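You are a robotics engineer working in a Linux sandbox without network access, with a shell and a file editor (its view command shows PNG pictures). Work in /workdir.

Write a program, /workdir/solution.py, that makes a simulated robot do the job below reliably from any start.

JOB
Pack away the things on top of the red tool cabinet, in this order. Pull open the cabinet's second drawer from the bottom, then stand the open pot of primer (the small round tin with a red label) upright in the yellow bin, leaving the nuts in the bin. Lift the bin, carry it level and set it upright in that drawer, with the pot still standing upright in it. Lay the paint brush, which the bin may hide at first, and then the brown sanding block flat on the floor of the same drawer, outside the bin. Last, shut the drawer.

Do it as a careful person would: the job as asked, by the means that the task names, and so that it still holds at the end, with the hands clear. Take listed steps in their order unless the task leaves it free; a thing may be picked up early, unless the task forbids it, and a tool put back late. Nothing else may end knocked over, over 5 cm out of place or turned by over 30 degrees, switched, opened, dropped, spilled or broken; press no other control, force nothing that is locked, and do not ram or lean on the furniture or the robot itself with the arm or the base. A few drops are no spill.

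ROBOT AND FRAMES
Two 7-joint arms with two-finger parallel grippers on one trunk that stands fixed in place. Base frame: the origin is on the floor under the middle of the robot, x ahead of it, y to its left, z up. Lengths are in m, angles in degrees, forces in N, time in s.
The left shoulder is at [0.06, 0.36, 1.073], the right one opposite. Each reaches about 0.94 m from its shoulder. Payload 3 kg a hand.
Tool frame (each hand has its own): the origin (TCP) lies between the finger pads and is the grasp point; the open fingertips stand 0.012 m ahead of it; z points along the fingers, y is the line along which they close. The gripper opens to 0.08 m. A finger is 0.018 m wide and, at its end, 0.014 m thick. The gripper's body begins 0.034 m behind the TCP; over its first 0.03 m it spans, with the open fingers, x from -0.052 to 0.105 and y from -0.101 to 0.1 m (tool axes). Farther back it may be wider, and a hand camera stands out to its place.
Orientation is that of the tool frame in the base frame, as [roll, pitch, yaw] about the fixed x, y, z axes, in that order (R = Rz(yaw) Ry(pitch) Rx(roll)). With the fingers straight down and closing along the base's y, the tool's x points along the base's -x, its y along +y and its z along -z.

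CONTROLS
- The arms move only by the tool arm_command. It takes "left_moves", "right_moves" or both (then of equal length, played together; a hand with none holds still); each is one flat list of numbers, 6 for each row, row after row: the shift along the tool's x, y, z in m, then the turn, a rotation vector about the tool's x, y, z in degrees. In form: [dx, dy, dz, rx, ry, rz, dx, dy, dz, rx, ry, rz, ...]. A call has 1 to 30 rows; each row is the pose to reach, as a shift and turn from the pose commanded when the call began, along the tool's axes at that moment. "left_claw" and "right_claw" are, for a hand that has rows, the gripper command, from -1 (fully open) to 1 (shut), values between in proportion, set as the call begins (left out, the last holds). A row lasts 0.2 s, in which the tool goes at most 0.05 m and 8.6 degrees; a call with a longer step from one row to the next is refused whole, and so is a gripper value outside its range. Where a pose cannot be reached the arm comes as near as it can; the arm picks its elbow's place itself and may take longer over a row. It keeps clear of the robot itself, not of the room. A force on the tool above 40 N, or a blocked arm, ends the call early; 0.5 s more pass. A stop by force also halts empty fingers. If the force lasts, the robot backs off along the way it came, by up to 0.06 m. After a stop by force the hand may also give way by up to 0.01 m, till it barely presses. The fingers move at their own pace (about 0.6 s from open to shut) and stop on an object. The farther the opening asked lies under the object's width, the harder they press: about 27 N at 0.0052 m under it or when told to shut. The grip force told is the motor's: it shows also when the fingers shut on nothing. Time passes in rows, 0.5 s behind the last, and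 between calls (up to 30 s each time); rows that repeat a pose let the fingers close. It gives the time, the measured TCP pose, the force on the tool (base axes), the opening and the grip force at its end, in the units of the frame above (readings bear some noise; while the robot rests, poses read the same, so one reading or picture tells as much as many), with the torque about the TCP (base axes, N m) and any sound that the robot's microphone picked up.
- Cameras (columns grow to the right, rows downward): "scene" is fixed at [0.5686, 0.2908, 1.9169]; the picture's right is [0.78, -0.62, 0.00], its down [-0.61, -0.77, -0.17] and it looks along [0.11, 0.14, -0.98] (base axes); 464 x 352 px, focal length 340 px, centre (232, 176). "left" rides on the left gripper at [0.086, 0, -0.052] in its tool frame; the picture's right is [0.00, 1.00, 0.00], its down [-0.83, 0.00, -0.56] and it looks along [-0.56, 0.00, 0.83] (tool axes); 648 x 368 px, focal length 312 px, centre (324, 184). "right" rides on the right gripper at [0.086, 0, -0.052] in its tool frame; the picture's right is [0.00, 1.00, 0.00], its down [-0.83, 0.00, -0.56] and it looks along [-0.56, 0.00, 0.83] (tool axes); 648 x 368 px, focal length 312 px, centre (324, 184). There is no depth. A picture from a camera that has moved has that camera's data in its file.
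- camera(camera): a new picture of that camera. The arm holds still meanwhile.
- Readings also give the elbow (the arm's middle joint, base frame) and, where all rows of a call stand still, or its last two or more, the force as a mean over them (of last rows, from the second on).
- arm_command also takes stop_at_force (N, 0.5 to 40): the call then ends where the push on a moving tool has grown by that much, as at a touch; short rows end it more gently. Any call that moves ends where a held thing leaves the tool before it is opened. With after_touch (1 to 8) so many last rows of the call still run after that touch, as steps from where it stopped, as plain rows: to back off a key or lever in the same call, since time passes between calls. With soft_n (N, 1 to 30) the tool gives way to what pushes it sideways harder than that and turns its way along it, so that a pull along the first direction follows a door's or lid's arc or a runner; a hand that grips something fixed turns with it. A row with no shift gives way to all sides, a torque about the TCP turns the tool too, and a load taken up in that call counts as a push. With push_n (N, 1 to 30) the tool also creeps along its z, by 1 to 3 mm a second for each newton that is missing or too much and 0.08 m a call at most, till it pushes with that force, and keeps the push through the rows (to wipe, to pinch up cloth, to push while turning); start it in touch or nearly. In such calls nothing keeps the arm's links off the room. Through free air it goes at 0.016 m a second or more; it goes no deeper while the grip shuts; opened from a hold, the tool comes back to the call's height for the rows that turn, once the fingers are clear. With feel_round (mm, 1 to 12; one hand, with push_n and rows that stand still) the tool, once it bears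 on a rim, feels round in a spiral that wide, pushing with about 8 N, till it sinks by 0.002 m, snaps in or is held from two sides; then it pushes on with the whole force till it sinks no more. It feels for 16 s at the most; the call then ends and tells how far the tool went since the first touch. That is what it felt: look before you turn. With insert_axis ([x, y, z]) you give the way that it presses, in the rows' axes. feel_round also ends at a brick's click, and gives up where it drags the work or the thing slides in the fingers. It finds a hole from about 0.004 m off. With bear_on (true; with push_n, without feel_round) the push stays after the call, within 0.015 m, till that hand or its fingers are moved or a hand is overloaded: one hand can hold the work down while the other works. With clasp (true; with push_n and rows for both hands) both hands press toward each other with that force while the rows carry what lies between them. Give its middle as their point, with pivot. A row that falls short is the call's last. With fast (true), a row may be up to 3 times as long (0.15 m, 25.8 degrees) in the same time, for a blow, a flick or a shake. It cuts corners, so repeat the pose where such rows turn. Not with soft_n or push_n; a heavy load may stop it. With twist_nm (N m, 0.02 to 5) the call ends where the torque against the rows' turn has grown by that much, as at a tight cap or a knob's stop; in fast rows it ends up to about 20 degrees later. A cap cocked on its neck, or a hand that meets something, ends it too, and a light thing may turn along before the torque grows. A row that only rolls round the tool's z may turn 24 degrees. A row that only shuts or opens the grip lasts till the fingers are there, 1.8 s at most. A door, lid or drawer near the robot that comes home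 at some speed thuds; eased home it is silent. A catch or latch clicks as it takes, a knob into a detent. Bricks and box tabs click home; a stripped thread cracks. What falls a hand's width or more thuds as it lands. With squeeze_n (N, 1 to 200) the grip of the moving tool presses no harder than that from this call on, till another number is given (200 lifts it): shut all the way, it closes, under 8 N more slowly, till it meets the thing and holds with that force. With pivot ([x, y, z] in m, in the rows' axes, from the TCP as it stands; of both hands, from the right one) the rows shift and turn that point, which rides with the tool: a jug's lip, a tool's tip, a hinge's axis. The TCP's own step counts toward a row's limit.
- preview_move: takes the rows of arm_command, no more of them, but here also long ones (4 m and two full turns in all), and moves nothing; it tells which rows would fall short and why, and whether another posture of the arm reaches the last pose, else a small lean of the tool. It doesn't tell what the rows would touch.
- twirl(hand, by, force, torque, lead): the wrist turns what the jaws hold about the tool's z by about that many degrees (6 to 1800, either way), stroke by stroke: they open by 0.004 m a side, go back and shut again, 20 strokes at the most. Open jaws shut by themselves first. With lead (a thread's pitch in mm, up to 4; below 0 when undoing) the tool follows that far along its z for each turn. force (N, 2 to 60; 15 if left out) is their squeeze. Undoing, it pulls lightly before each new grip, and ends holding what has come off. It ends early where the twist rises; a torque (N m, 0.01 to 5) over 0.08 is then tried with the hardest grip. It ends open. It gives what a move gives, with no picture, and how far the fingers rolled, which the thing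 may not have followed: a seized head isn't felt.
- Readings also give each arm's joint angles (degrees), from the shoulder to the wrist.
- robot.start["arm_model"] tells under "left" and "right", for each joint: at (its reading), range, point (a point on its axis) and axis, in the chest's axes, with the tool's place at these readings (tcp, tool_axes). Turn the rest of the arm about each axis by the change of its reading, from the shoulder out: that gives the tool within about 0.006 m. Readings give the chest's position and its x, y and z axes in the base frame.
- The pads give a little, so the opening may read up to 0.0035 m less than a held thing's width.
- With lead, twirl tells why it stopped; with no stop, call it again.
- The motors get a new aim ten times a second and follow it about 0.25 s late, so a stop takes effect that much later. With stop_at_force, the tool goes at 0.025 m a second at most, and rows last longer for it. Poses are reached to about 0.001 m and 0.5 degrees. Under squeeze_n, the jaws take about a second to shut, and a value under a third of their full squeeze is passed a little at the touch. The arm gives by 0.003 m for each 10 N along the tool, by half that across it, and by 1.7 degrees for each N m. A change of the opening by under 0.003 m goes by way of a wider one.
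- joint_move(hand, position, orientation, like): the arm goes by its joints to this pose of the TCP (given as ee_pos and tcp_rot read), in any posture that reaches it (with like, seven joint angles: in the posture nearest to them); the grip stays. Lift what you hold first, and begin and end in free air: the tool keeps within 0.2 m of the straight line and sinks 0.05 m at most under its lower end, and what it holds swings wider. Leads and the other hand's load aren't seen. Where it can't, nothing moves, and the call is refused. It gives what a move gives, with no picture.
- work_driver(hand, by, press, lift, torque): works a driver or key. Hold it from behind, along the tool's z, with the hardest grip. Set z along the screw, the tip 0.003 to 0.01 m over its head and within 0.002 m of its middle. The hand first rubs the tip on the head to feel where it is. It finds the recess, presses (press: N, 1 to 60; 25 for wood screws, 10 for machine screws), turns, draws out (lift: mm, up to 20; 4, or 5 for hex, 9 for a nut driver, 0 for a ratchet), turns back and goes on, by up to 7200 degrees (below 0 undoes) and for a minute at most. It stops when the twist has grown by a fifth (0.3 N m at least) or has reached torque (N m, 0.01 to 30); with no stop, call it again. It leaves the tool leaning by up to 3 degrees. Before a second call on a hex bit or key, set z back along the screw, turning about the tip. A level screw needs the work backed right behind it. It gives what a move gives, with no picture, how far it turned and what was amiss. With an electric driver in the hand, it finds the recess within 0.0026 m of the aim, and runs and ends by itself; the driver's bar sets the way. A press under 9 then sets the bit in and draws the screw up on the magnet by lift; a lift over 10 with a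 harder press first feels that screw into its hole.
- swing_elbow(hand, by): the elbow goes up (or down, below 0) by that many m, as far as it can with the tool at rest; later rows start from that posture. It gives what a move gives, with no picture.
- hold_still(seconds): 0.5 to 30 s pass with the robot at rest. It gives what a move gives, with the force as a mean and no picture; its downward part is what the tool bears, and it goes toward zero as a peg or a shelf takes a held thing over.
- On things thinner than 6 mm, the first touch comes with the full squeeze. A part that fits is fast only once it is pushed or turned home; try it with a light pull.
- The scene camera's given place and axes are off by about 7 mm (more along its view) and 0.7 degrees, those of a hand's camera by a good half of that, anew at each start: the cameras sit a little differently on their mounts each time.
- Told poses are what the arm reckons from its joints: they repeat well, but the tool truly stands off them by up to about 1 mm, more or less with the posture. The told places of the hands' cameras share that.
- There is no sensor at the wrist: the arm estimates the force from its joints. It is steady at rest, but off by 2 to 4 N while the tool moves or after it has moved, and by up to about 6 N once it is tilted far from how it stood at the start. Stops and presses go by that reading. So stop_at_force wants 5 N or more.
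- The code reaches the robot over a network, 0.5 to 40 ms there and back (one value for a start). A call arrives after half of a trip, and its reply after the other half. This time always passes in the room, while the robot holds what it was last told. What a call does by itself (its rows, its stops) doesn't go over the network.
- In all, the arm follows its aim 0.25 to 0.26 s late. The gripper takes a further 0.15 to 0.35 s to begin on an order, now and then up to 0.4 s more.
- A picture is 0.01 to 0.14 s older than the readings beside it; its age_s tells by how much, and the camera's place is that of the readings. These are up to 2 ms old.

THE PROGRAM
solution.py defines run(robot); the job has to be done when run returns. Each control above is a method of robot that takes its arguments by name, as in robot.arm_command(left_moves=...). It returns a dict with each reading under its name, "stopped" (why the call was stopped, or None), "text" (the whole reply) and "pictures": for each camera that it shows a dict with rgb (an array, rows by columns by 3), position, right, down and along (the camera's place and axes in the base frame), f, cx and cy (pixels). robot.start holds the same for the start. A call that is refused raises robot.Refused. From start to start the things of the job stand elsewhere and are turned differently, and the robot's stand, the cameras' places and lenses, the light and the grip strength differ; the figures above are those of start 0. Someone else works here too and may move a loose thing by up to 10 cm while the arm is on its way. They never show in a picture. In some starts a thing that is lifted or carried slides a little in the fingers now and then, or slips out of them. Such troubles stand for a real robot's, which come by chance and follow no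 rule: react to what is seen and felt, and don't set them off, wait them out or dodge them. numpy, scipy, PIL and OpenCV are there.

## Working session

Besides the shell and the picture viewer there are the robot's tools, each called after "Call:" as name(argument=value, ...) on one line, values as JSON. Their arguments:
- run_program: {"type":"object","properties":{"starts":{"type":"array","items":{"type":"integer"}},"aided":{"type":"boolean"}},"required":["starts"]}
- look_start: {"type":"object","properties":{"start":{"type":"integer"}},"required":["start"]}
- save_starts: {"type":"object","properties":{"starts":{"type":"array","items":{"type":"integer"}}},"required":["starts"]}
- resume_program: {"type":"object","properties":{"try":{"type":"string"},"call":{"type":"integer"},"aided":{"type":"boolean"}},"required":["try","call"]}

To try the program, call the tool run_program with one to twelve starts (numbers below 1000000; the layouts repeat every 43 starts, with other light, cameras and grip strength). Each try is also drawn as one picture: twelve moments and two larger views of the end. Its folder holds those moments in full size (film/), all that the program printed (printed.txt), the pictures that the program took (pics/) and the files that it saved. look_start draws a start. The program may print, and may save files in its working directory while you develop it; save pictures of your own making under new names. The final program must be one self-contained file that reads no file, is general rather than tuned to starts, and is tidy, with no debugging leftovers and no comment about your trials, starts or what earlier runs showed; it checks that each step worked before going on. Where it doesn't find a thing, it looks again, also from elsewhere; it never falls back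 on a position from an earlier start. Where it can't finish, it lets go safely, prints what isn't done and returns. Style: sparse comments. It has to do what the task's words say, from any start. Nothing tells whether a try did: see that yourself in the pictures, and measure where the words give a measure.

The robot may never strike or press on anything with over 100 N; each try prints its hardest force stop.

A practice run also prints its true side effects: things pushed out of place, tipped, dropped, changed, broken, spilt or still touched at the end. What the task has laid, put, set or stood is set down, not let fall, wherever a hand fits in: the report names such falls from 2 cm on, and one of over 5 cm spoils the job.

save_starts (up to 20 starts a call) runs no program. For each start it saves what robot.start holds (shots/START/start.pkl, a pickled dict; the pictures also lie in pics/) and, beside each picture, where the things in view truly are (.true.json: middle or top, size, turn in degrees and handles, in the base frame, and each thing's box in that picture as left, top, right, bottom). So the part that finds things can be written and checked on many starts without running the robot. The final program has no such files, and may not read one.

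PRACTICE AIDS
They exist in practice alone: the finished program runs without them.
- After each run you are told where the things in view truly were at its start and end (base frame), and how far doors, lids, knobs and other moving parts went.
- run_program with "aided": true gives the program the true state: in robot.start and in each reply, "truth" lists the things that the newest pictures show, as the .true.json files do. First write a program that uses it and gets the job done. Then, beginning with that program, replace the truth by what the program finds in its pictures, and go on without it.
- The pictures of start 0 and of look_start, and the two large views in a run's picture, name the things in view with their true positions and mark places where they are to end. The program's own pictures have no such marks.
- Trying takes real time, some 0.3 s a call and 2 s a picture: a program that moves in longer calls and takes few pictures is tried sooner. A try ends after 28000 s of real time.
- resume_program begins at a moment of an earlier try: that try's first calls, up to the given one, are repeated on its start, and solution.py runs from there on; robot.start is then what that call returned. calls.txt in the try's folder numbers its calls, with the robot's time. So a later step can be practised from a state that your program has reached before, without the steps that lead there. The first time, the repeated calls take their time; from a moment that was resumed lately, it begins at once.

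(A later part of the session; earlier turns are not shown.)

View /workdir/dev/v.png

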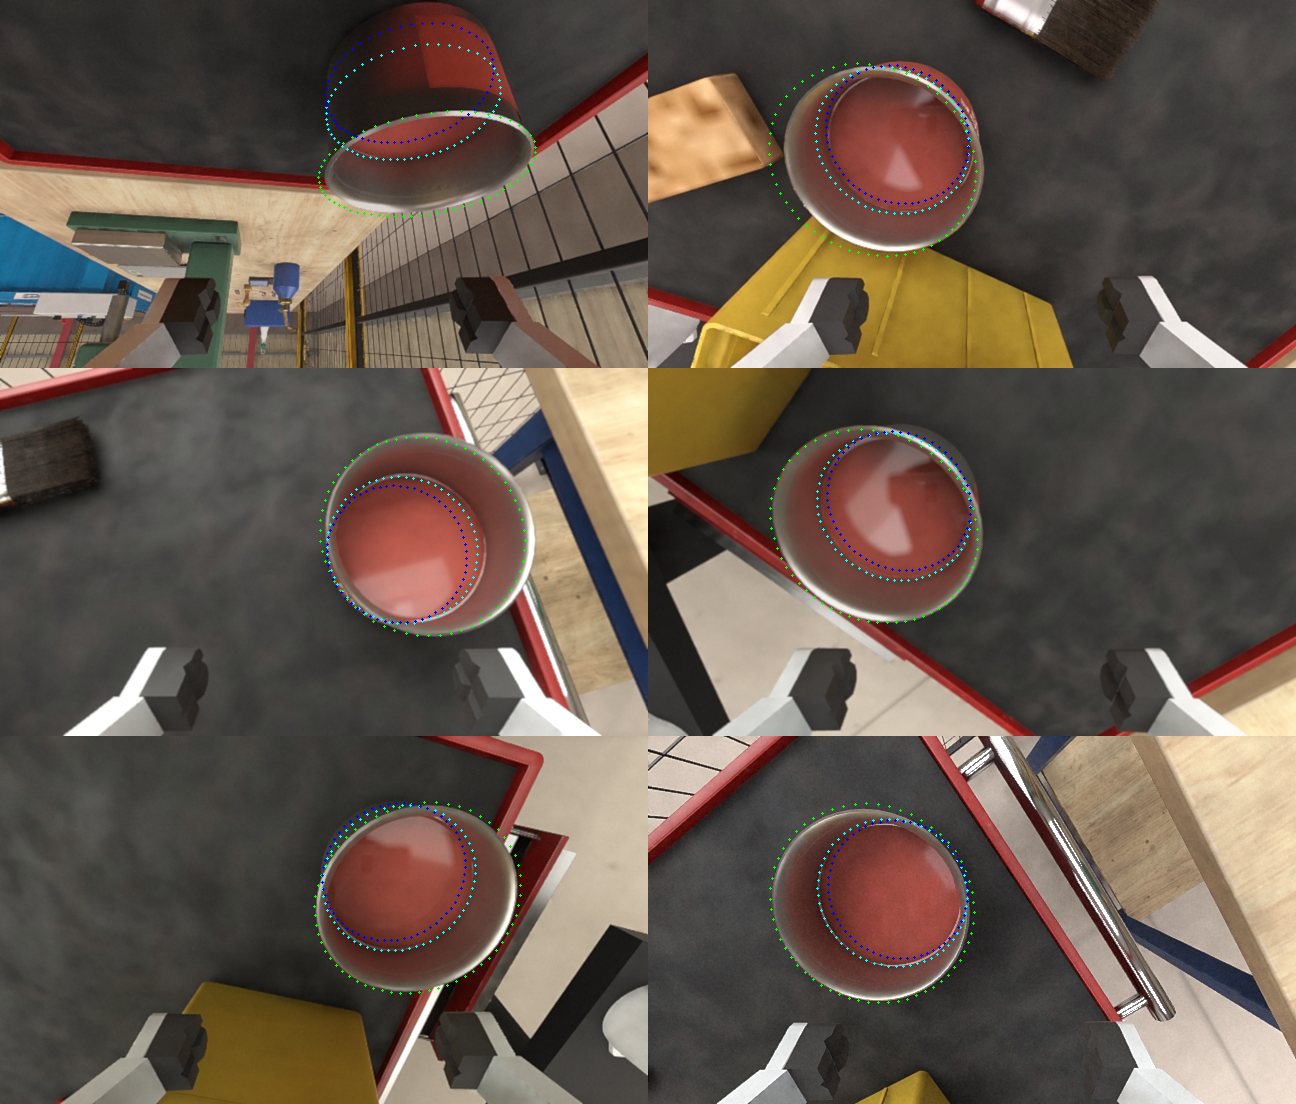

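```bash
cd /workdir/dev; wc -l *.py; cat mk.sh; cat p0_head.py p1_kin.py p2_plan.py
```

```text
   43 aided.py
   47 base0.py
   14 dbg.py
   13 e1.py
   12 e2.py
   32 e3.py
   20 e4.py
   22 e5.py
   54 expbase.py
   99 fake.py
   10 mont.py
   19 ov.py
  106 p0_head.py
  127 p1_kin.py
  188 p2_plan.py
  105 p3_arm.py
  108 p4_things.py
  321 p6_job.py
  257 p7_run.py
    9 pk.py
   15 reach.py
   18 rect.py
   23 summ.py
   24 t1.py
   18 t2.py
   17 t3.py
   22 t4.py
   16 t5.py
   11 t6.py
   11 t7.py
   31 util.py
    9 why.py
   19 x1.py
   19 x2.py
 1859 total
cd /workdir/dev; cat p0_head.py p1_kin.py p2_plan.py p3_arm.py p4_things.py dbg.py aided.py p6_job.py p7_run.py > ../solution.py
"""Packs the things on the red tool cabinet into its second drawer from the bottom."""
import itertools
from collections import Counter, namedtuple

import cv2
import numpy as np
from scipy.optimize import least_squares, minimize
from scipy.spatial.transform import Rotation

UP = np.array([0.0, 0.0, 1.0])
SIDES = ("left", "right")


# ---------------------------------------------------------------- geometry

def unit(v):
    v = np.asarray(v, float)
    return v / np.linalg.norm(v, axis=-1, keepdims=True)


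def pose(p=(0, 0, 0), R=None):
    T = np.eye(4)
    T[:3, 3] = p
    if R is not None:
        T[:3, :3] = R
    return T


def shift(x=0.0, y=0.0, z=0.0):
    return pose((x, y, z))


def turn(axis, degrees):
    i, j = {"x": (1, 2), "y": (2, 0), "z": (0, 1)}[axis]
    c, s = np.cos(np.radians(degrees)), np.sin(np.radians(degrees))
    T = np.eye(4)
    T[i, i], T[i, j], T[j, i], T[j, j] = c, -s, s, c
    return T


def flat(x, y, z, yaw):
    return shift(x, y, z) @ turn("z", yaw)


def inv(T):
    return pose(-T[:3, :3].T @ T[:3, 3], T[:3, :3].T)


def apply(T, points):
    return np.asarray(points, float) @ T[:3, :3].T + T[:3, 3]


def yaw_of(T):
    return np.degrees(np.arctan2(T[1, 0], T[0, 0]))


def wrap(degrees):
    return (degrees + 180.0) % 360.0 - 180.0


def gap(A, B):
    """Distance and angle between two poses."""
    cos = (np.trace(A[:3, :3].T @ B[:3, :3]) - 1) / 2
    return np.linalg.norm(A[:3, 3] - B[:3, 3]), np.degrees(np.arccos(np.clip(cos, -1, 1)))


def between(A, B, step=0.03, angle=6.0):
    """Poses on the straight way from A (left out) to B."""
    d, a = gap(A, B)
    n = int(max(1, np.ceil(d / step), np.ceil(a / angle)))
    w = Rotation.from_matrix(A[:3, :3].T @ B[:3, :3]).as_rotvec()
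    return [pose(A[:3, 3] + (B[:3, 3] - A[:3, 3]) * k / n,
                 A[:3, :3] @ Rotation.from_rotvec(w * k / n).as_matrix()) for k in range(1, n + 1)]


def through(poses, step=0.03, angle=6.0):
    return [poses[0]] + [T for A, B in zip(poses, poses[1:]) for T in between(A, B, step, angle)]


def level_way(keys, step=0.03, angle=7.0):
    """Upright poses through keys (x, y, z, yaw); a turn may exceed half a circle."""
    poses = [flat(*keys[0])]
    for a, b in zip(np.array(keys), np.array(keys[1:])):
        n = int(np.ceil(max(np.linalg.norm(b[:3] - a[:3]) / step, abs(b[3] - a[3]) / angle) - 1e-6))
        poses += [flat(*key) for key in np.linspace(a, b, n + 1)[1:]]
    return poses


def balls(radius, *corners, counts):
    """A grid of balls (x, y, z, r) between two corners."""
    axes = [np.linspace(a, b, n) for a, b, n in zip(*corners, counts)]
    return np.array([(*p, radius) for p in itertools.product(*axes)])


def moved(T, body):
    return np.column_stack([apply(T, body[:, :3]), body[:, 3]])


def pointing(x, y, z, yaw, tilt):
    """Fingers down, closing across `yaw`; a positive tilt raises the hand camera."""
    return flat(x, y, z, yaw) @ turn("y", 180 + tilt)


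def camera_pose(picture):
    return pose(picture["position"], np.transpose([picture[k] for k in ("right", "down", "along")]))


# ---------------------------------------------------------------- the arms

LINKS = [(0, 0, 0), (0, 0, -1), (0, .316, 1), (.0825, 0, 1), (-.0825, .384, -1), (0, 0, 1), (.088, 0, 1)]
SIGN = np.array([1, 1, 1, -1, 1, -1, 1])
ZERO = np.array([0, 0, 0, 0, 0, 180, 45])
TOOL = shift(z=0.207) @ turn("z", 135)
MIRROR = np.diag([1.0, -1.0, 1.0, 1.0])
LINK_BALLS = [
    [(0, -.075, 0, .062), (0, -.03, 0, .064), (0, 0, -.11, .065), (0, 0, -.17, .065)],
    [(0, 0, .03, .064), (0, 0, .075, .062), (0, -.06, .025, .06), (0, -.12, 0, .06), (0, -.175, 0, .06)],
    [(0, 0, -.09, .062), (.03, .02, -.05, .06), (.082, .06, 0, .058), (.082, .025, 0, .058)],
    [(0, 0, .025, .058), (0, 0, .06, .058), (-.082, .1, 0, .06), (-.045, .055, .015, .06)],
    [(0, 0, -.22, .06), (0, .04, -.18, .052), (0, .075, -.135, .036), (0, .085, -.095, .036),
     (0, .09, -.055, .04), (0, .082, 0, .052), (0, .035, 0, .052)],
    [(0, 0, -.005, .054), (.045, .02, 0, .052), (.088, .038, 0, .052), (.088, -.012, 0, .05)],
    [(0, 0, .075, .047), (.035, .035, .082, .028), (.052, .052, .085, .022)]]
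HAND_BALLS = np.vstack([
    balls(.022, (0, -.08, -.056), (0, .08, -.056), counts=(1, 9, 1)),
    balls(.032, (0, -.072, -.086), (0, .072, -.086), counts=(1, 5, 1)),
    balls(.013, (-.042, -.009, -.055), (-.042, .009, -.072), counts=(1, 2, 2)),
    [(.094, 0, -.065, .021), (.066, 0, -.075, .012), (.045, 0, -.084, .012)]])
HAND_EDGES = np.vstack([
    balls(.006, (-.014, -.095, -.04), (.014, .095, -.04), counts=(2, 15, 1)),
    balls(.004, (-.048, -.014, -.048), (-.048, .014, -.048), counts=(1, 4, 1)),
    balls(.005, (.085, -.014, -.053), (.1, .014, -.058), counts=(2, 3, 1))])


def finger_balls(opening):
    y = opening / 2
    return np.array([(0, s * (y + dy), z, r) for s in (-1, 1)
                     for dy, z, r in ((.007, .003, .009), (.009, -.01, .011), (.014, -.026, .013))])


class Kinematics:
    """One arm, for batches of joint angles in degrees. The left arm mirrors the right one."""

    def __init__(self, side, start):
        model = start["arm_model"][side]
        self.flip = MIRROR if side == "left" else np.eye(4)
        self.shoulder = np.add(start["chest position"], model["point"][0])
        self.low, self.high = np.transpose(model["range"])

    def frames(self, q):
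        angles = np.radians(np.atleast_2d(q) * SIGN + ZERO)
        c, s = np.cos(angles)[..., None], np.sin(angles)[..., None]
        F = np.zeros((len(angles), 8, 4, 4))
        F[:, :, 3, 3] = 1
        x, y, z = self.flip[:3, :3]
        p = self.shoulder
        for i, (a, d, twist) in enumerate(LINKS):
            if twist:
                y, z = twist * z, -twist * y
            p = p + a * x + d * z
            x, y = c[:, i] * x + s[:, i] * y, c[:, i] * y - s[:, i] * x
            F[:, i, :3, 0], F[:, i, :3, 1], F[:, i, :3, 2], F[:, i, :3, 3] = x, y, z, p
        F[:, 7] = F[:, 6] @ TOOL @ self.flip
        return F

    def tool(self, q):
        return self.frames(q)[0, 7]

    def postures(self, T, count=48):
        """All postures that reach T, for a spread of angles of the last joint."""
        T = self.flip @ shift(*-self.shoulder) @ T @ self.flip @ inv(TOOL)
        q7 = np.radians(np.linspace(self.low[6] + 3, self.high[6] - 3, count) + ZERO[6])
        q7, branch = np.tile(q7, 2), np.repeat([1, -1], count)
        c, s = np.cos(q7)[:, None], np.sin(q7)[:, None]
        x6, z6 = c * T[:3, 0] - s * T[:3, 1], s * T[:3, 0] + c * T[:3, 1]
        y6 = -T[:3, 2]
        w = .088 * x6 - T[:3, 3]
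        upper, fore = np.hypot(.316, .0825), np.hypot(.384, .0825)
        with np.errstate(invalid="ignore", divide="ignore"):
            inner = np.arccos((upper ** 2 + fore ** 2 - (w * w).sum(1)) / (2 * upper * fore))
            q4 = inner - np.pi - np.arctan2(.0825, .316) - np.arctan2(.0825, .384)
            across = .0825 - .0825 * np.cos(q4) - .316 * np.sin(q4)
            along = .0825 * np.sin(q4) - .316 * np.cos(q4) - .384
            wx, wy = (w * x6).sum(1), w @ y6
            q6 = np.arctan2(wx, wy) + branch * np.arccos(along / np.hypot(wx, wy))
            q6 = (q6 + np.pi / 3) % (2 * np.pi) - np.pi / 3
            c, s = np.cos(q6)[:, None], np.sin(q6)[:, None]
            x5, z5, y5 = c * x6 - s * y6, s * x6 + c * y6, -z6
            q5 = -np.arctan2((w * y5).sum(1) / across, (w * x5).sum(1) / across)
        c, s = np.cos(q5)[:, None], np.sin(q5)[:, None]
        x4, z4 = c * x5 - s * y5, -s * x5 - c * y5
        c, s = np.cos(q4)[:, None], np.sin(q4)[:, None]
        x3, z3, y3 = c * x4 - s * z5, s * x4 + c * z5, -z4
        found = []
        for k in (1, -1):
            q1 = np.arctan2(k * z3[:, 1], k * z3[:, 0])
            q3 = np.arctan2(k * y3[:, 2], -k * x3[:, 2])
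            found.append(np.column_stack([q1, k * np.arccos(np.clip(z3[:, 2], -1, 1)), q3, q4, q5, q6, q7]))
        q = (np.degrees(np.vstack(found)) - ZERO) * SIGN
        return q[self.slack(q) > 2]

    def slack(self, q):
        return np.minimum(q - self.low, self.high - q).min(-1)

    def jacobian(self, F):
        axes = F[:, :7, :3, 2] * (SIGN * self.flip[1, 1])[:, None]
        J = np.concatenate([np.cross(axes, F[:, 7:, :3, 3] - F[:, :7, :3, 3]), 0.3 * axes], 2)
        return J.transpose(0, 2, 1)

    def settle(self, q, T, rounds=4):
        """Newton steps from the postures q to the pose T: the new postures, and which of them arrived."""
        for k in range(rounds + 1):
            F = self.frames(q)
            spin = np.cross(F[:, 7, :3, :3], T[:3, :3], axis=-2).sum(-1) / 2
            error = np.hstack([T[:3, 3] - F[:, 7, :3, 3], 0.3 * spin])
            if k == rounds:
                return q, np.linalg.norm(error, axis=1) < 4e-4
            J = self.jacobian(F)
            Jt = J.transpose(0, 2, 1)
            dq = np.degrees(Jt @ np.linalg.solve(J @ Jt + 2e-5 * np.eye(6), error[..., None]))[..., 0]
            q = q + dq / np.maximum(1, np.abs(dq).max(1, keepdims=True) / 20)

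    def self_motion(self, q):
        return np.linalg.svd(self.jacobian(self.frames(q)))[2][:, -1]

    def body(self, q, extra):
        """Centres of the balls of the arm's links and of the balls `extra` that ride with the tool."""
        F = self.frames(q)
        parts = [np.array(b) for b in LINK_BALLS] + [extra]
        centres = [(F[:, i, :3, :3] @ b[:, :3].T + F[:, i, :3, 3:]) for i, b in enumerate(parts)]
        link = np.concatenate([np.full(len(b), i) for i, b in enumerate(parts)])
        return np.concatenate(centres, 2).transpose(0, 2, 1), np.concatenate([b[:, 3] for b in parts]), link


# ---------------------------------------------------------------- planning round obstacles

def block(T, low, high, radius=0.0):
    """An upright box between two corners of the frame T, its plan grown by a radius."""
    low, high = np.array(low, float), np.array(high, float)
    return (*apply(T, (low + high) / 2), T[0, 0], T[1, 0], *(high - low) / 2, radius)


def distance(points, box):
    x, y, z, c, s, hx, hy, hz, radius = box
    dx, dy = points[..., 0] - x, points[..., 1] - y
    a, b = np.abs(c * dx + s * dy) - hx, np.abs(c * dy - s * dx) - hy
    plan = np.hypot(np.maximum(a, 0), np.maximum(b, 0)) + np.minimum(np.maximum(a, b), 0) - radius
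    height = np.abs(points[..., 2] - z) - hz
    return np.hypot(np.maximum(plan, 0), np.maximum(height, 0)) + np.minimum(np.maximum(plan, height), 0)


def clearance(poses, body, boxes):
    """For each pose of a body of balls, its least gap to the boxes, up to 0.05."""
    poses = np.reshape(poses, (-1, 4, 4))
    centres = body[:, :3] @ poses[:, :3, :3].transpose(0, 2, 1) + poses[:, None, :3, 3]
    middle = centres.mean(1)
    spread = (np.linalg.norm(body[:, :3] - body[:, :3].mean(0), axis=1) + body[:, 3]).max()
    gaps = np.full(len(poses), .05)
    for box in boxes:
        near = distance(middle, box) < spread + gaps
        if near.any():
            gaps[near] = np.minimum(gaps[near], (distance(centres[near], box) - body[:, 3]).min(1))
    return gaps


def strain(spare, ample=0.06):
    return (1 - np.clip(spare / ample, 0, 1)) ** 2


STAND = [block(pose(), (-.25, -.5, .695), (.168, .5, .742)),
         block(pose(), (0, 0, 0), (0, 0, .7), .08),
         block(pose(), (0, 0, 0), (0, 0, .08), .22),
         block(pose(), (-.2, 0, .7), (-.06, 0, 2.0), .055),
         block(pose(), (-.03, .36, .7), (.06, .36, .87), .085),
         block(pose(), (-.03, -.36, .7), (.06, -.36, .87), .085)]


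class Space:
    """Where one arm, with the given balls riding on its tool, is free to go."""

    def __init__(self, kin, boxes, other_arm, riding):
        self.kin, self.boxes, self.other_arm, self.riding = kin, boxes, other_arm, riding
        self.rng = np.random.default_rng(0)

    def room(self, q):
        """Spare distance of each posture; below zero it is not allowed."""
        q = np.atleast_2d(q)
        if not len(q):
            return np.zeros(0)
        centres, radii, link = self.kin.body(q, self.riding)
        radii = radii + np.where(link < 6, .012, np.where(link == 6, .005, 0))
        spare = np.minimum(0.08, (self.kin.slack(q) - 3) / 200)
        spare = np.minimum(spare, (q[:, 3] - 31) / 200)
        middle = (centres.max(0) + centres.min(0)) / 2
        spread = np.linalg.norm(centres - middle, axis=2).max(0) + radii + 0.08
        for box, first in [(b, 0) for b in self.boxes] + [(b, 2) for b in STAND]:
            near = (distance(middle, box) < spread) & (link >= first)
            if near.any():
                spare = np.minimum(spare, (distance(centres[:, near], box) - radii[near]).min(1))
        apart = np.linalg.norm(middle[:, None] - self.other_arm[:, :3], axis=2) - self.other_arm[:, 3]
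        i, j = np.nonzero(apart < spread[:, None] + .025)
        if len(i):
            d = np.linalg.norm(centres[:, i] - self.other_arm[j, :3], axis=2)
            spare = np.minimum(spare, (d - radii[i] - self.other_arm[j, 3] - .025).min(1))
        forearm = (link == 4) & (np.cumsum(link == 4) <= 3)
        for a, b, extra in ((link <= 1, link >= 5, 0.0), (forearm, link == 7, -.01)):
            A, B = centres[:, a], centres[:, b]
            d2 = (A * A).sum(2)[:, :, None] + (B * B).sum(2)[:, None] - 2 * A @ B.transpose(0, 2, 1)
            d = np.sqrt(np.maximum(d2, 0)) - radii[a][:, None] - radii[b] - extra
            spare = np.minimum(spare, d.min((1, 2)))
        return spare

    def postures(self, T, count=72):
        q = self.kin.postures(T, count)
        return q[self.room(q) > 0]

    def best_room(self, *poses):
        """The room of the best posture at the tightest of some tool poses."""
        options = [self.kin.postures(T, 30) for T in poses]
        return min(self.room(q).max() for q in options) if all(map(len, options)) else -1.0

    def follow(self, starts, path, free=(), width=16):
        """Beam search for postures along a path of tool poses: the best cost and trail, or None.

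        The elbow may be steered at the indices in `free`; elsewhere it moves as little as it can."""
        q = np.atleast_2d(starts)
        cost, trails = np.zeros(len(q)), q[:, None]
        for i, T in enumerate(path[1:], 1):
            if not len(q):
                break
            drift = self.kin.self_motion(q)
            steps = (0, -7, 7) if i in free else (0,)
            parent = np.tile(np.arange(len(q)), len(steps))
            new, arrived = self.kin.settle(np.vstack([q + s * drift for s in steps]), T)
            change = np.linalg.norm(new - q[parent], axis=1)
            keep = arrived & (change < 32)
            new, parent, change = new[keep], parent[keep], change[keep]
            spare = self.room(new)
            total = cost[parent] + (strain(spare) + 2 * strain(spare, .012) + (change / 25) ** 2) / len(path)
            order = np.argsort(total)
            order = order[spare[order] > 0]
            cell = 9.0
            while True:
                distinct = np.sort(np.unique(np.floor(new[order] / cell), axis=0, return_index=True)[1])
                if len(distinct) <= width or cell > 100:
                    break
                cell *= 1.4
            order = order[distinct][:width]
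            q, cost = new[order], total[order]
            trails = np.concatenate([trails[parent[order]], q[:, None]], 1)
        return (cost[0], trails[0]) if len(q) else None

    def retrace(self, trail, path):
        """The same as follow, by bending the trail of a path that was nearly the same."""
        guide = trail[np.linspace(0, len(trail) - 1, len(path)).round().astype(int)]
        q, arrived = map(np.concatenate, zip(*(self.kin.settle(g[None], T, 6) for g, T in zip(guide, path))))
        spare = self.room(q)
        return (strain(spare).mean(), q) if arrived.all() and spare.min() > -.003 else None

    def line(self, a, b):
        sweep = np.radians(np.abs(b - a)) @ [.8, .8, .55, .55, .28, .28, .16]
        return np.linspace(a, b, int(sweep / 0.025) + 2)

    def route(self, start, goals, effort=500):
        """A free way in joint space to one of the goals, as a list of postures, or None."""
        goals = np.atleast_2d(goals)
        goals = goals[np.argsort(np.linalg.norm(goals - start, axis=1))]
        ends = np.vstack([start, goals])
        allowance = np.minimum(self.room(ends) - .003, .012)

        def free(a, b):
            q = self.line(a, b)
            need = (allowance + np.linalg.norm(q[:, None] - ends, axis=2) / 1500).min(1)
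            good = self.room(q) >= np.minimum(need, .012)
            return q, len(q) if good.all() else int(np.argmin(good))

        def joined(a, b):
            q, n = free(a, b)
            return n == len(q)

        def grow(tree, target):
            nodes, parents = tree
            i = int(np.argmin(np.linalg.norm(np.array(nodes) - target, axis=1)))
            q, n = free(nodes[i], target)
            if n < len(q) and n < 5:
                return False, False
            nodes.append(q[-1] if n == len(q) else q[n - 3])
            parents.append(i)
            return True, n == len(q)

        def trail(tree):
            i, out = len(tree[0]) - 1, []
            while i >= 0:
                out.append(tree[0][i])
                i = tree[1][i]
            return out

        for goal in goals[:3]:
            if joined(start, goal):
                return [start, goal]
        trees = ([start], [-1]), (list(goals), [-1] * len(goals))
        for k in range(effort):
            a, b = trees[k % 2], trees[1 - k % 2]
            centre = a[0][self.rng.integers(len(a[0]))]
            target = np.clip(centre + self.rng.normal(0, 28, 7), self.kin.low + 8, self.kin.high - 8)
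            if grow(a, target)[0] and grow(b, a[0][-1])[1]:
                way = trail(trees[0])[::-1] + trail(trees[1])[1:]
                break
        else:
            return None
        for _ in range(60):
            if len(way) < 3:
                break
            i, j = np.sort(self.rng.choice(len(way) - 1, 2, replace=False))
            a = way[i] + (way[i + 1] - way[i]) * self.rng.choice([0, self.rng.random()])
            b = way[j + 1] + (way[j] - way[j + 1]) * self.rng.choice([0, self.rng.random()])
            if joined(a, b):
                way = way[:i + 1] + [a, b] + way[j + 1:]
                way = way[:1] + [q for p, q in zip(way, way[1:]) if np.abs(p - q).max() > 1e-6]
        return way
```

```bash
cd /workdir/dev; cat p3_arm.py p4_things.py
```

```text
# ---------------------------------------------------------------- driving the robot

class Trouble(Exception):
    """A step did not work out."""


class Arm:
    """One arm of the real robot. `readings` is shared and always holds the newest reply."""

    def __init__(self, robot, side, readings):
        self.robot, self.side, self.readings = robot, side, readings
        self.kin = Kinematics(side, robot.start)
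        self.parked = None
        self.mount = inv(self.T) @ camera_pose(robot.start["pictures"][side])

    def read(self, name):
        return np.array(self.readings[f"{self.side}_{name}"], float)

    @property
    def q(self):
        return self.read("joint angles")

    @property
    def T(self):
        return pose(self.read("ee_pos"), Rotation.from_euler("xyz", self.read("tcp_rot"), degrees=True).as_matrix())

    @property
    def opening(self):
        return float(self.read("grip_width"))

    def riding(self):
        return np.vstack([HAND_BALLS, finger_balls(self.opening)])

    def body(self, q=None):
        centres, radii, _ = self.kin.body(self.q if q is None else q, self.riding())
        return np.column_stack([centres[0], radii])

    def call(self, control, **arguments):
        reply = getattr(self.robot, control)(**arguments)
        self.readings.update(reply)
        DBG(self, control, arguments, reply)
        return reply["stopped"]

    def rows(self, poses, **options):
        """Plays tool poses as rows; tells why it stopped early, if it did."""
        for i in range(0, len(poses), 30):
            back, rows = inv(self.T), []
            for T in poses[i:i + 30]:
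                D = back @ T
                rows += [*D[:3, 3], *Rotation.from_matrix(D[:3, :3]).as_rotvec(degrees=True)]
            stopped = self.call("arm_command", **{self.side + "_moves": [float(v) for v in rows]}, **options)
            if stopped:
                return stopped
        return None

    def slide(self, T, step=0.02, angle=4.0, **options):
        return self.rows(between(self.T, T, step, angle), **options)

    def grip(self, opening, **options):
        claw = float(np.clip(1 - opening / 0.04, -1, 1))
        self.call("arm_command", **{self.side + "_moves": [0.0] * 24, self.side + "_claw": claw}, **options)

    def step(self, q, depth=0):
        T = self.kin.tool(q)
        try:
            return self.call("joint_move", hand=self.side, position=T[:3, 3].tolist(), like=q.tolist(),
                             orientation=Rotation.from_matrix(T[:3, :3]).as_euler("xyz", degrees=True).tolist())
        except self.robot.Refused as refusal:
            DBG(self, "refused", q, refusal)
            if depth == 2:
                raise Trouble(f"the {self.side} arm refused a move: {refusal}")
            return self.step((self.q + q) / 2, depth + 1) or self.step(q, depth + 1)

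    def travel(self, way):
        """Runs along a way in joint space, in pieces short enough for the robot to keep to it."""
        for a, b in zip(way, way[1:]):
            tips = self.kin.frames(np.linspace(a, b, 9))[:, 7, :3, 3]
            length = np.linalg.norm(np.diff(tips, axis=0), axis=1).sum()
            n = int(np.ceil(max(length / 0.16, np.abs(b - a).max() / 40, 1e-3)))
            for q in np.linspace(a, b, n + 1)[1:]:
                stopped = self.step(q)
                if stopped:
                    raise Trouble(f"the {self.side} arm was stopped: {stopped}")


    def carry(self, space, path, trail):
        """Runs a path in smooth rows, and steers the elbow back to the trail where it would stray."""
        i = 0
        while i < len(path):
            q, j = self.q[None], i
            while j < min(len(path), i + 10):
                q, arrived = self.kin.settle(q, path[j])
                spare, planned = space.room([q[0], trail[j]])
                if not arrived[0] or np.abs(q - trail[j]).max() > 14 or spare < min(planned - .005, .015):
                    break
                j += 1
            if j > i:
                stopped = self.rows(through([self.T] + path[i:j], .02, 5)[1:])
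            else:
                stopped, j = self.step(self.kin.settle(trail[j][None], path[j])[0][0]), j + 1
            if stopped:
                return stopped
            i = j
        return None


# ---------------------------------------------------------------- the cabinet and the things
# The cabinet's frame lies on the floor under the middle of the handles: x into the cabinet, y to the left.

MAT, RIM, HANDLE, DRAWER_FLOOR = 0.96, 0.97, 0.545, 0.366
DRAWER_FRONT, WALL, WALL_TOP = 0.044, 0.294, 0.502


def furniture(C, out):
    """Boxes round the cabinet with its drawer `out`. The first two are those that things stand on."""
    D = C @ shift(x=-out)
    return [block(C, (.028, -.342, .05), (.49, .342, MAT)),
            block(D, (.03, -.3, .33), (.45, .3, DRAWER_FLOOR)),
            block(C, (.028, -.342, .9), (.042, .342, RIM)), block(C, (.477, -.342, .9), (.49, .342, RIM)),
            block(C, (.028, -.342, .9), (.49, -.328, RIM)), block(C, (.028, .328, .9), (.49, .342, RIM)),
            block(C, (-.005, -.29, .625), (.03, .29, .936)), block(C, (-.005, -.29, .05), (.03, .29, .33)),
            block(D, (-.005, -.29, .533), (.03, .29, .558)), block(D, (.028, -.315, .34), (.046, .315, .561)),
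            block(D, (.03, -.3, .34), (.45, -.289, .507)), block(D, (.03, .289, .34), (.45, .3, .507)),
            block(C, (.08, -.41, .86), (.44, -.34, .95)),
            block(C, (-.225, -2, 0), (.52, -.5, .9)), block(C, (-.12, -1.2, .8), (.45, -.64, 1.6)),
            block(C, (.02, .54, 0), (.6, 1.5, 2.2)), block(C, (.62, -2, 0), (.8, 2, 2.5))]


Grasp = namedtuple("Grasp", "T opening width price")


def tip_depth(tilt):
    """How far the fingertips reach below the grasp point."""
    return .012 * np.cos(np.radians(tilt)) + .009 * abs(np.sin(np.radians(tilt)))


def headroom(tilt):
    """How far the gripper's body stays above the grasp point."""
    c, s = np.cos(np.radians(tilt)), np.sin(np.radians(tilt))
    return min(.034 * c - .02 * abs(s), .044 * c - .052 * s)


class Thing:
    """A loose thing. Its frame lies under its middle, x along its length."""
    name, half, height, weight, sag = "", (0, 0), 0.0, 0.0, 0.0
    press_points = ()

    def __init__(self):
        self.pose = None

    def boxes(self, grow=0.0):
        x, y = self.half
        return [block(self.pose, (-x, -y, 0), (x, y, self.height), grow)]

    def balls(self):
        x, y = self.half
        counts = np.ceil(np.array([2 * x, 2 * y, self.height]) / .03).astype(int) + 1
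        return balls(.007, (.006 - x, .006 - y, .007), (x - .006, y - .006, self.height - .007), counts=counts)


class Pot(Thing):
    name, half, height, weight = "pot", (.052, .052), .074, 3.5

    def boxes(self, grow=0.0):
        return [block(self.pose, (0, 0, 0), (0, 0, self.height), .052 + grow)]

    def balls(self):
        angles = np.radians(range(0, 360, 24))
        return np.array([(.04 * np.cos(a), .04 * np.sin(a), z, .012) for a in angles for z in (.012, .037, .062)])

    def grasps(self):
        return [Grasp(turn("z", yaw) @ pointing(0, side * .0495, self.height - .007, 0, tilt), .034, .003,
                      abs(tilt - 8) / 80)
                for yaw in range(0, 360, 15) for side in (-1, 1) for tilt in (-45, -38, -28, 0, 10, 20, 30, 38, 45)]


class Bin(Thing):
    """Its low end points along x."""
    name, half, height, weight, sag = "bin", (.1175, .075), .125, 8.4, 4.5

    def boxes(self, grow=0.0):
        if grow:
            return super().boxes(grow)
        return [block(self.pose, (-.1175, -.075, 0), (.1175, -.068, .125)),
                block(self.pose, (-.1175, .068, 0), (.1175, .075, .125)),
                block(self.pose, (-.1175, -.075, 0), (-.1, .075, .125)),
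                block(self.pose, (.108, -.075, 0), (.1175, .075, .067))]

    def grasps(self):
        return [Grasp(pointing(0, side * .0695, self.height - min(.02, headroom(tilt) - .005), yaw, tilt), .03, .003,
                      abs(tilt) / 40)
                for side in (-1, 1) for yaw in (0, 180) for tilt in (-10, 0, 10, 20, 28)]


class Brush(Thing):
    """Its bristles point along x."""
    name, half, height, weight = "brush", (.11, .026), .017, 0.5
    press_points = ((.035, 0, .016), (-.07, 0, .017))

    def grasps(self):
        return [Grasp(pointing(x, 0, .002 + tip_depth(tilt), yaw, tilt), opening, width, price + abs(tilt) / 80)
                for x, opening, width, price in ((.035, .08, .05, 0), (-.075, .065, .03, .25))
                for yaw in (0, 180) for tilt in (-12, 0, 12, 24, 36)]


class Block(Thing):
    name, half, height, weight = "sanding block", (.055, .031), .03, 0.5
    press_points = ((0, 0, .03),)

    def grasps(self):
        return [Grasp(pointing(0, 0, tip + tip_depth(tilt), yaw, tilt), .08, .061, 20 * tip + abs(tilt) / 80)
                for tip in (.005, .014) for yaw in (0, 180) for tilt in (-12, 0, 12, 24, 36)]
```

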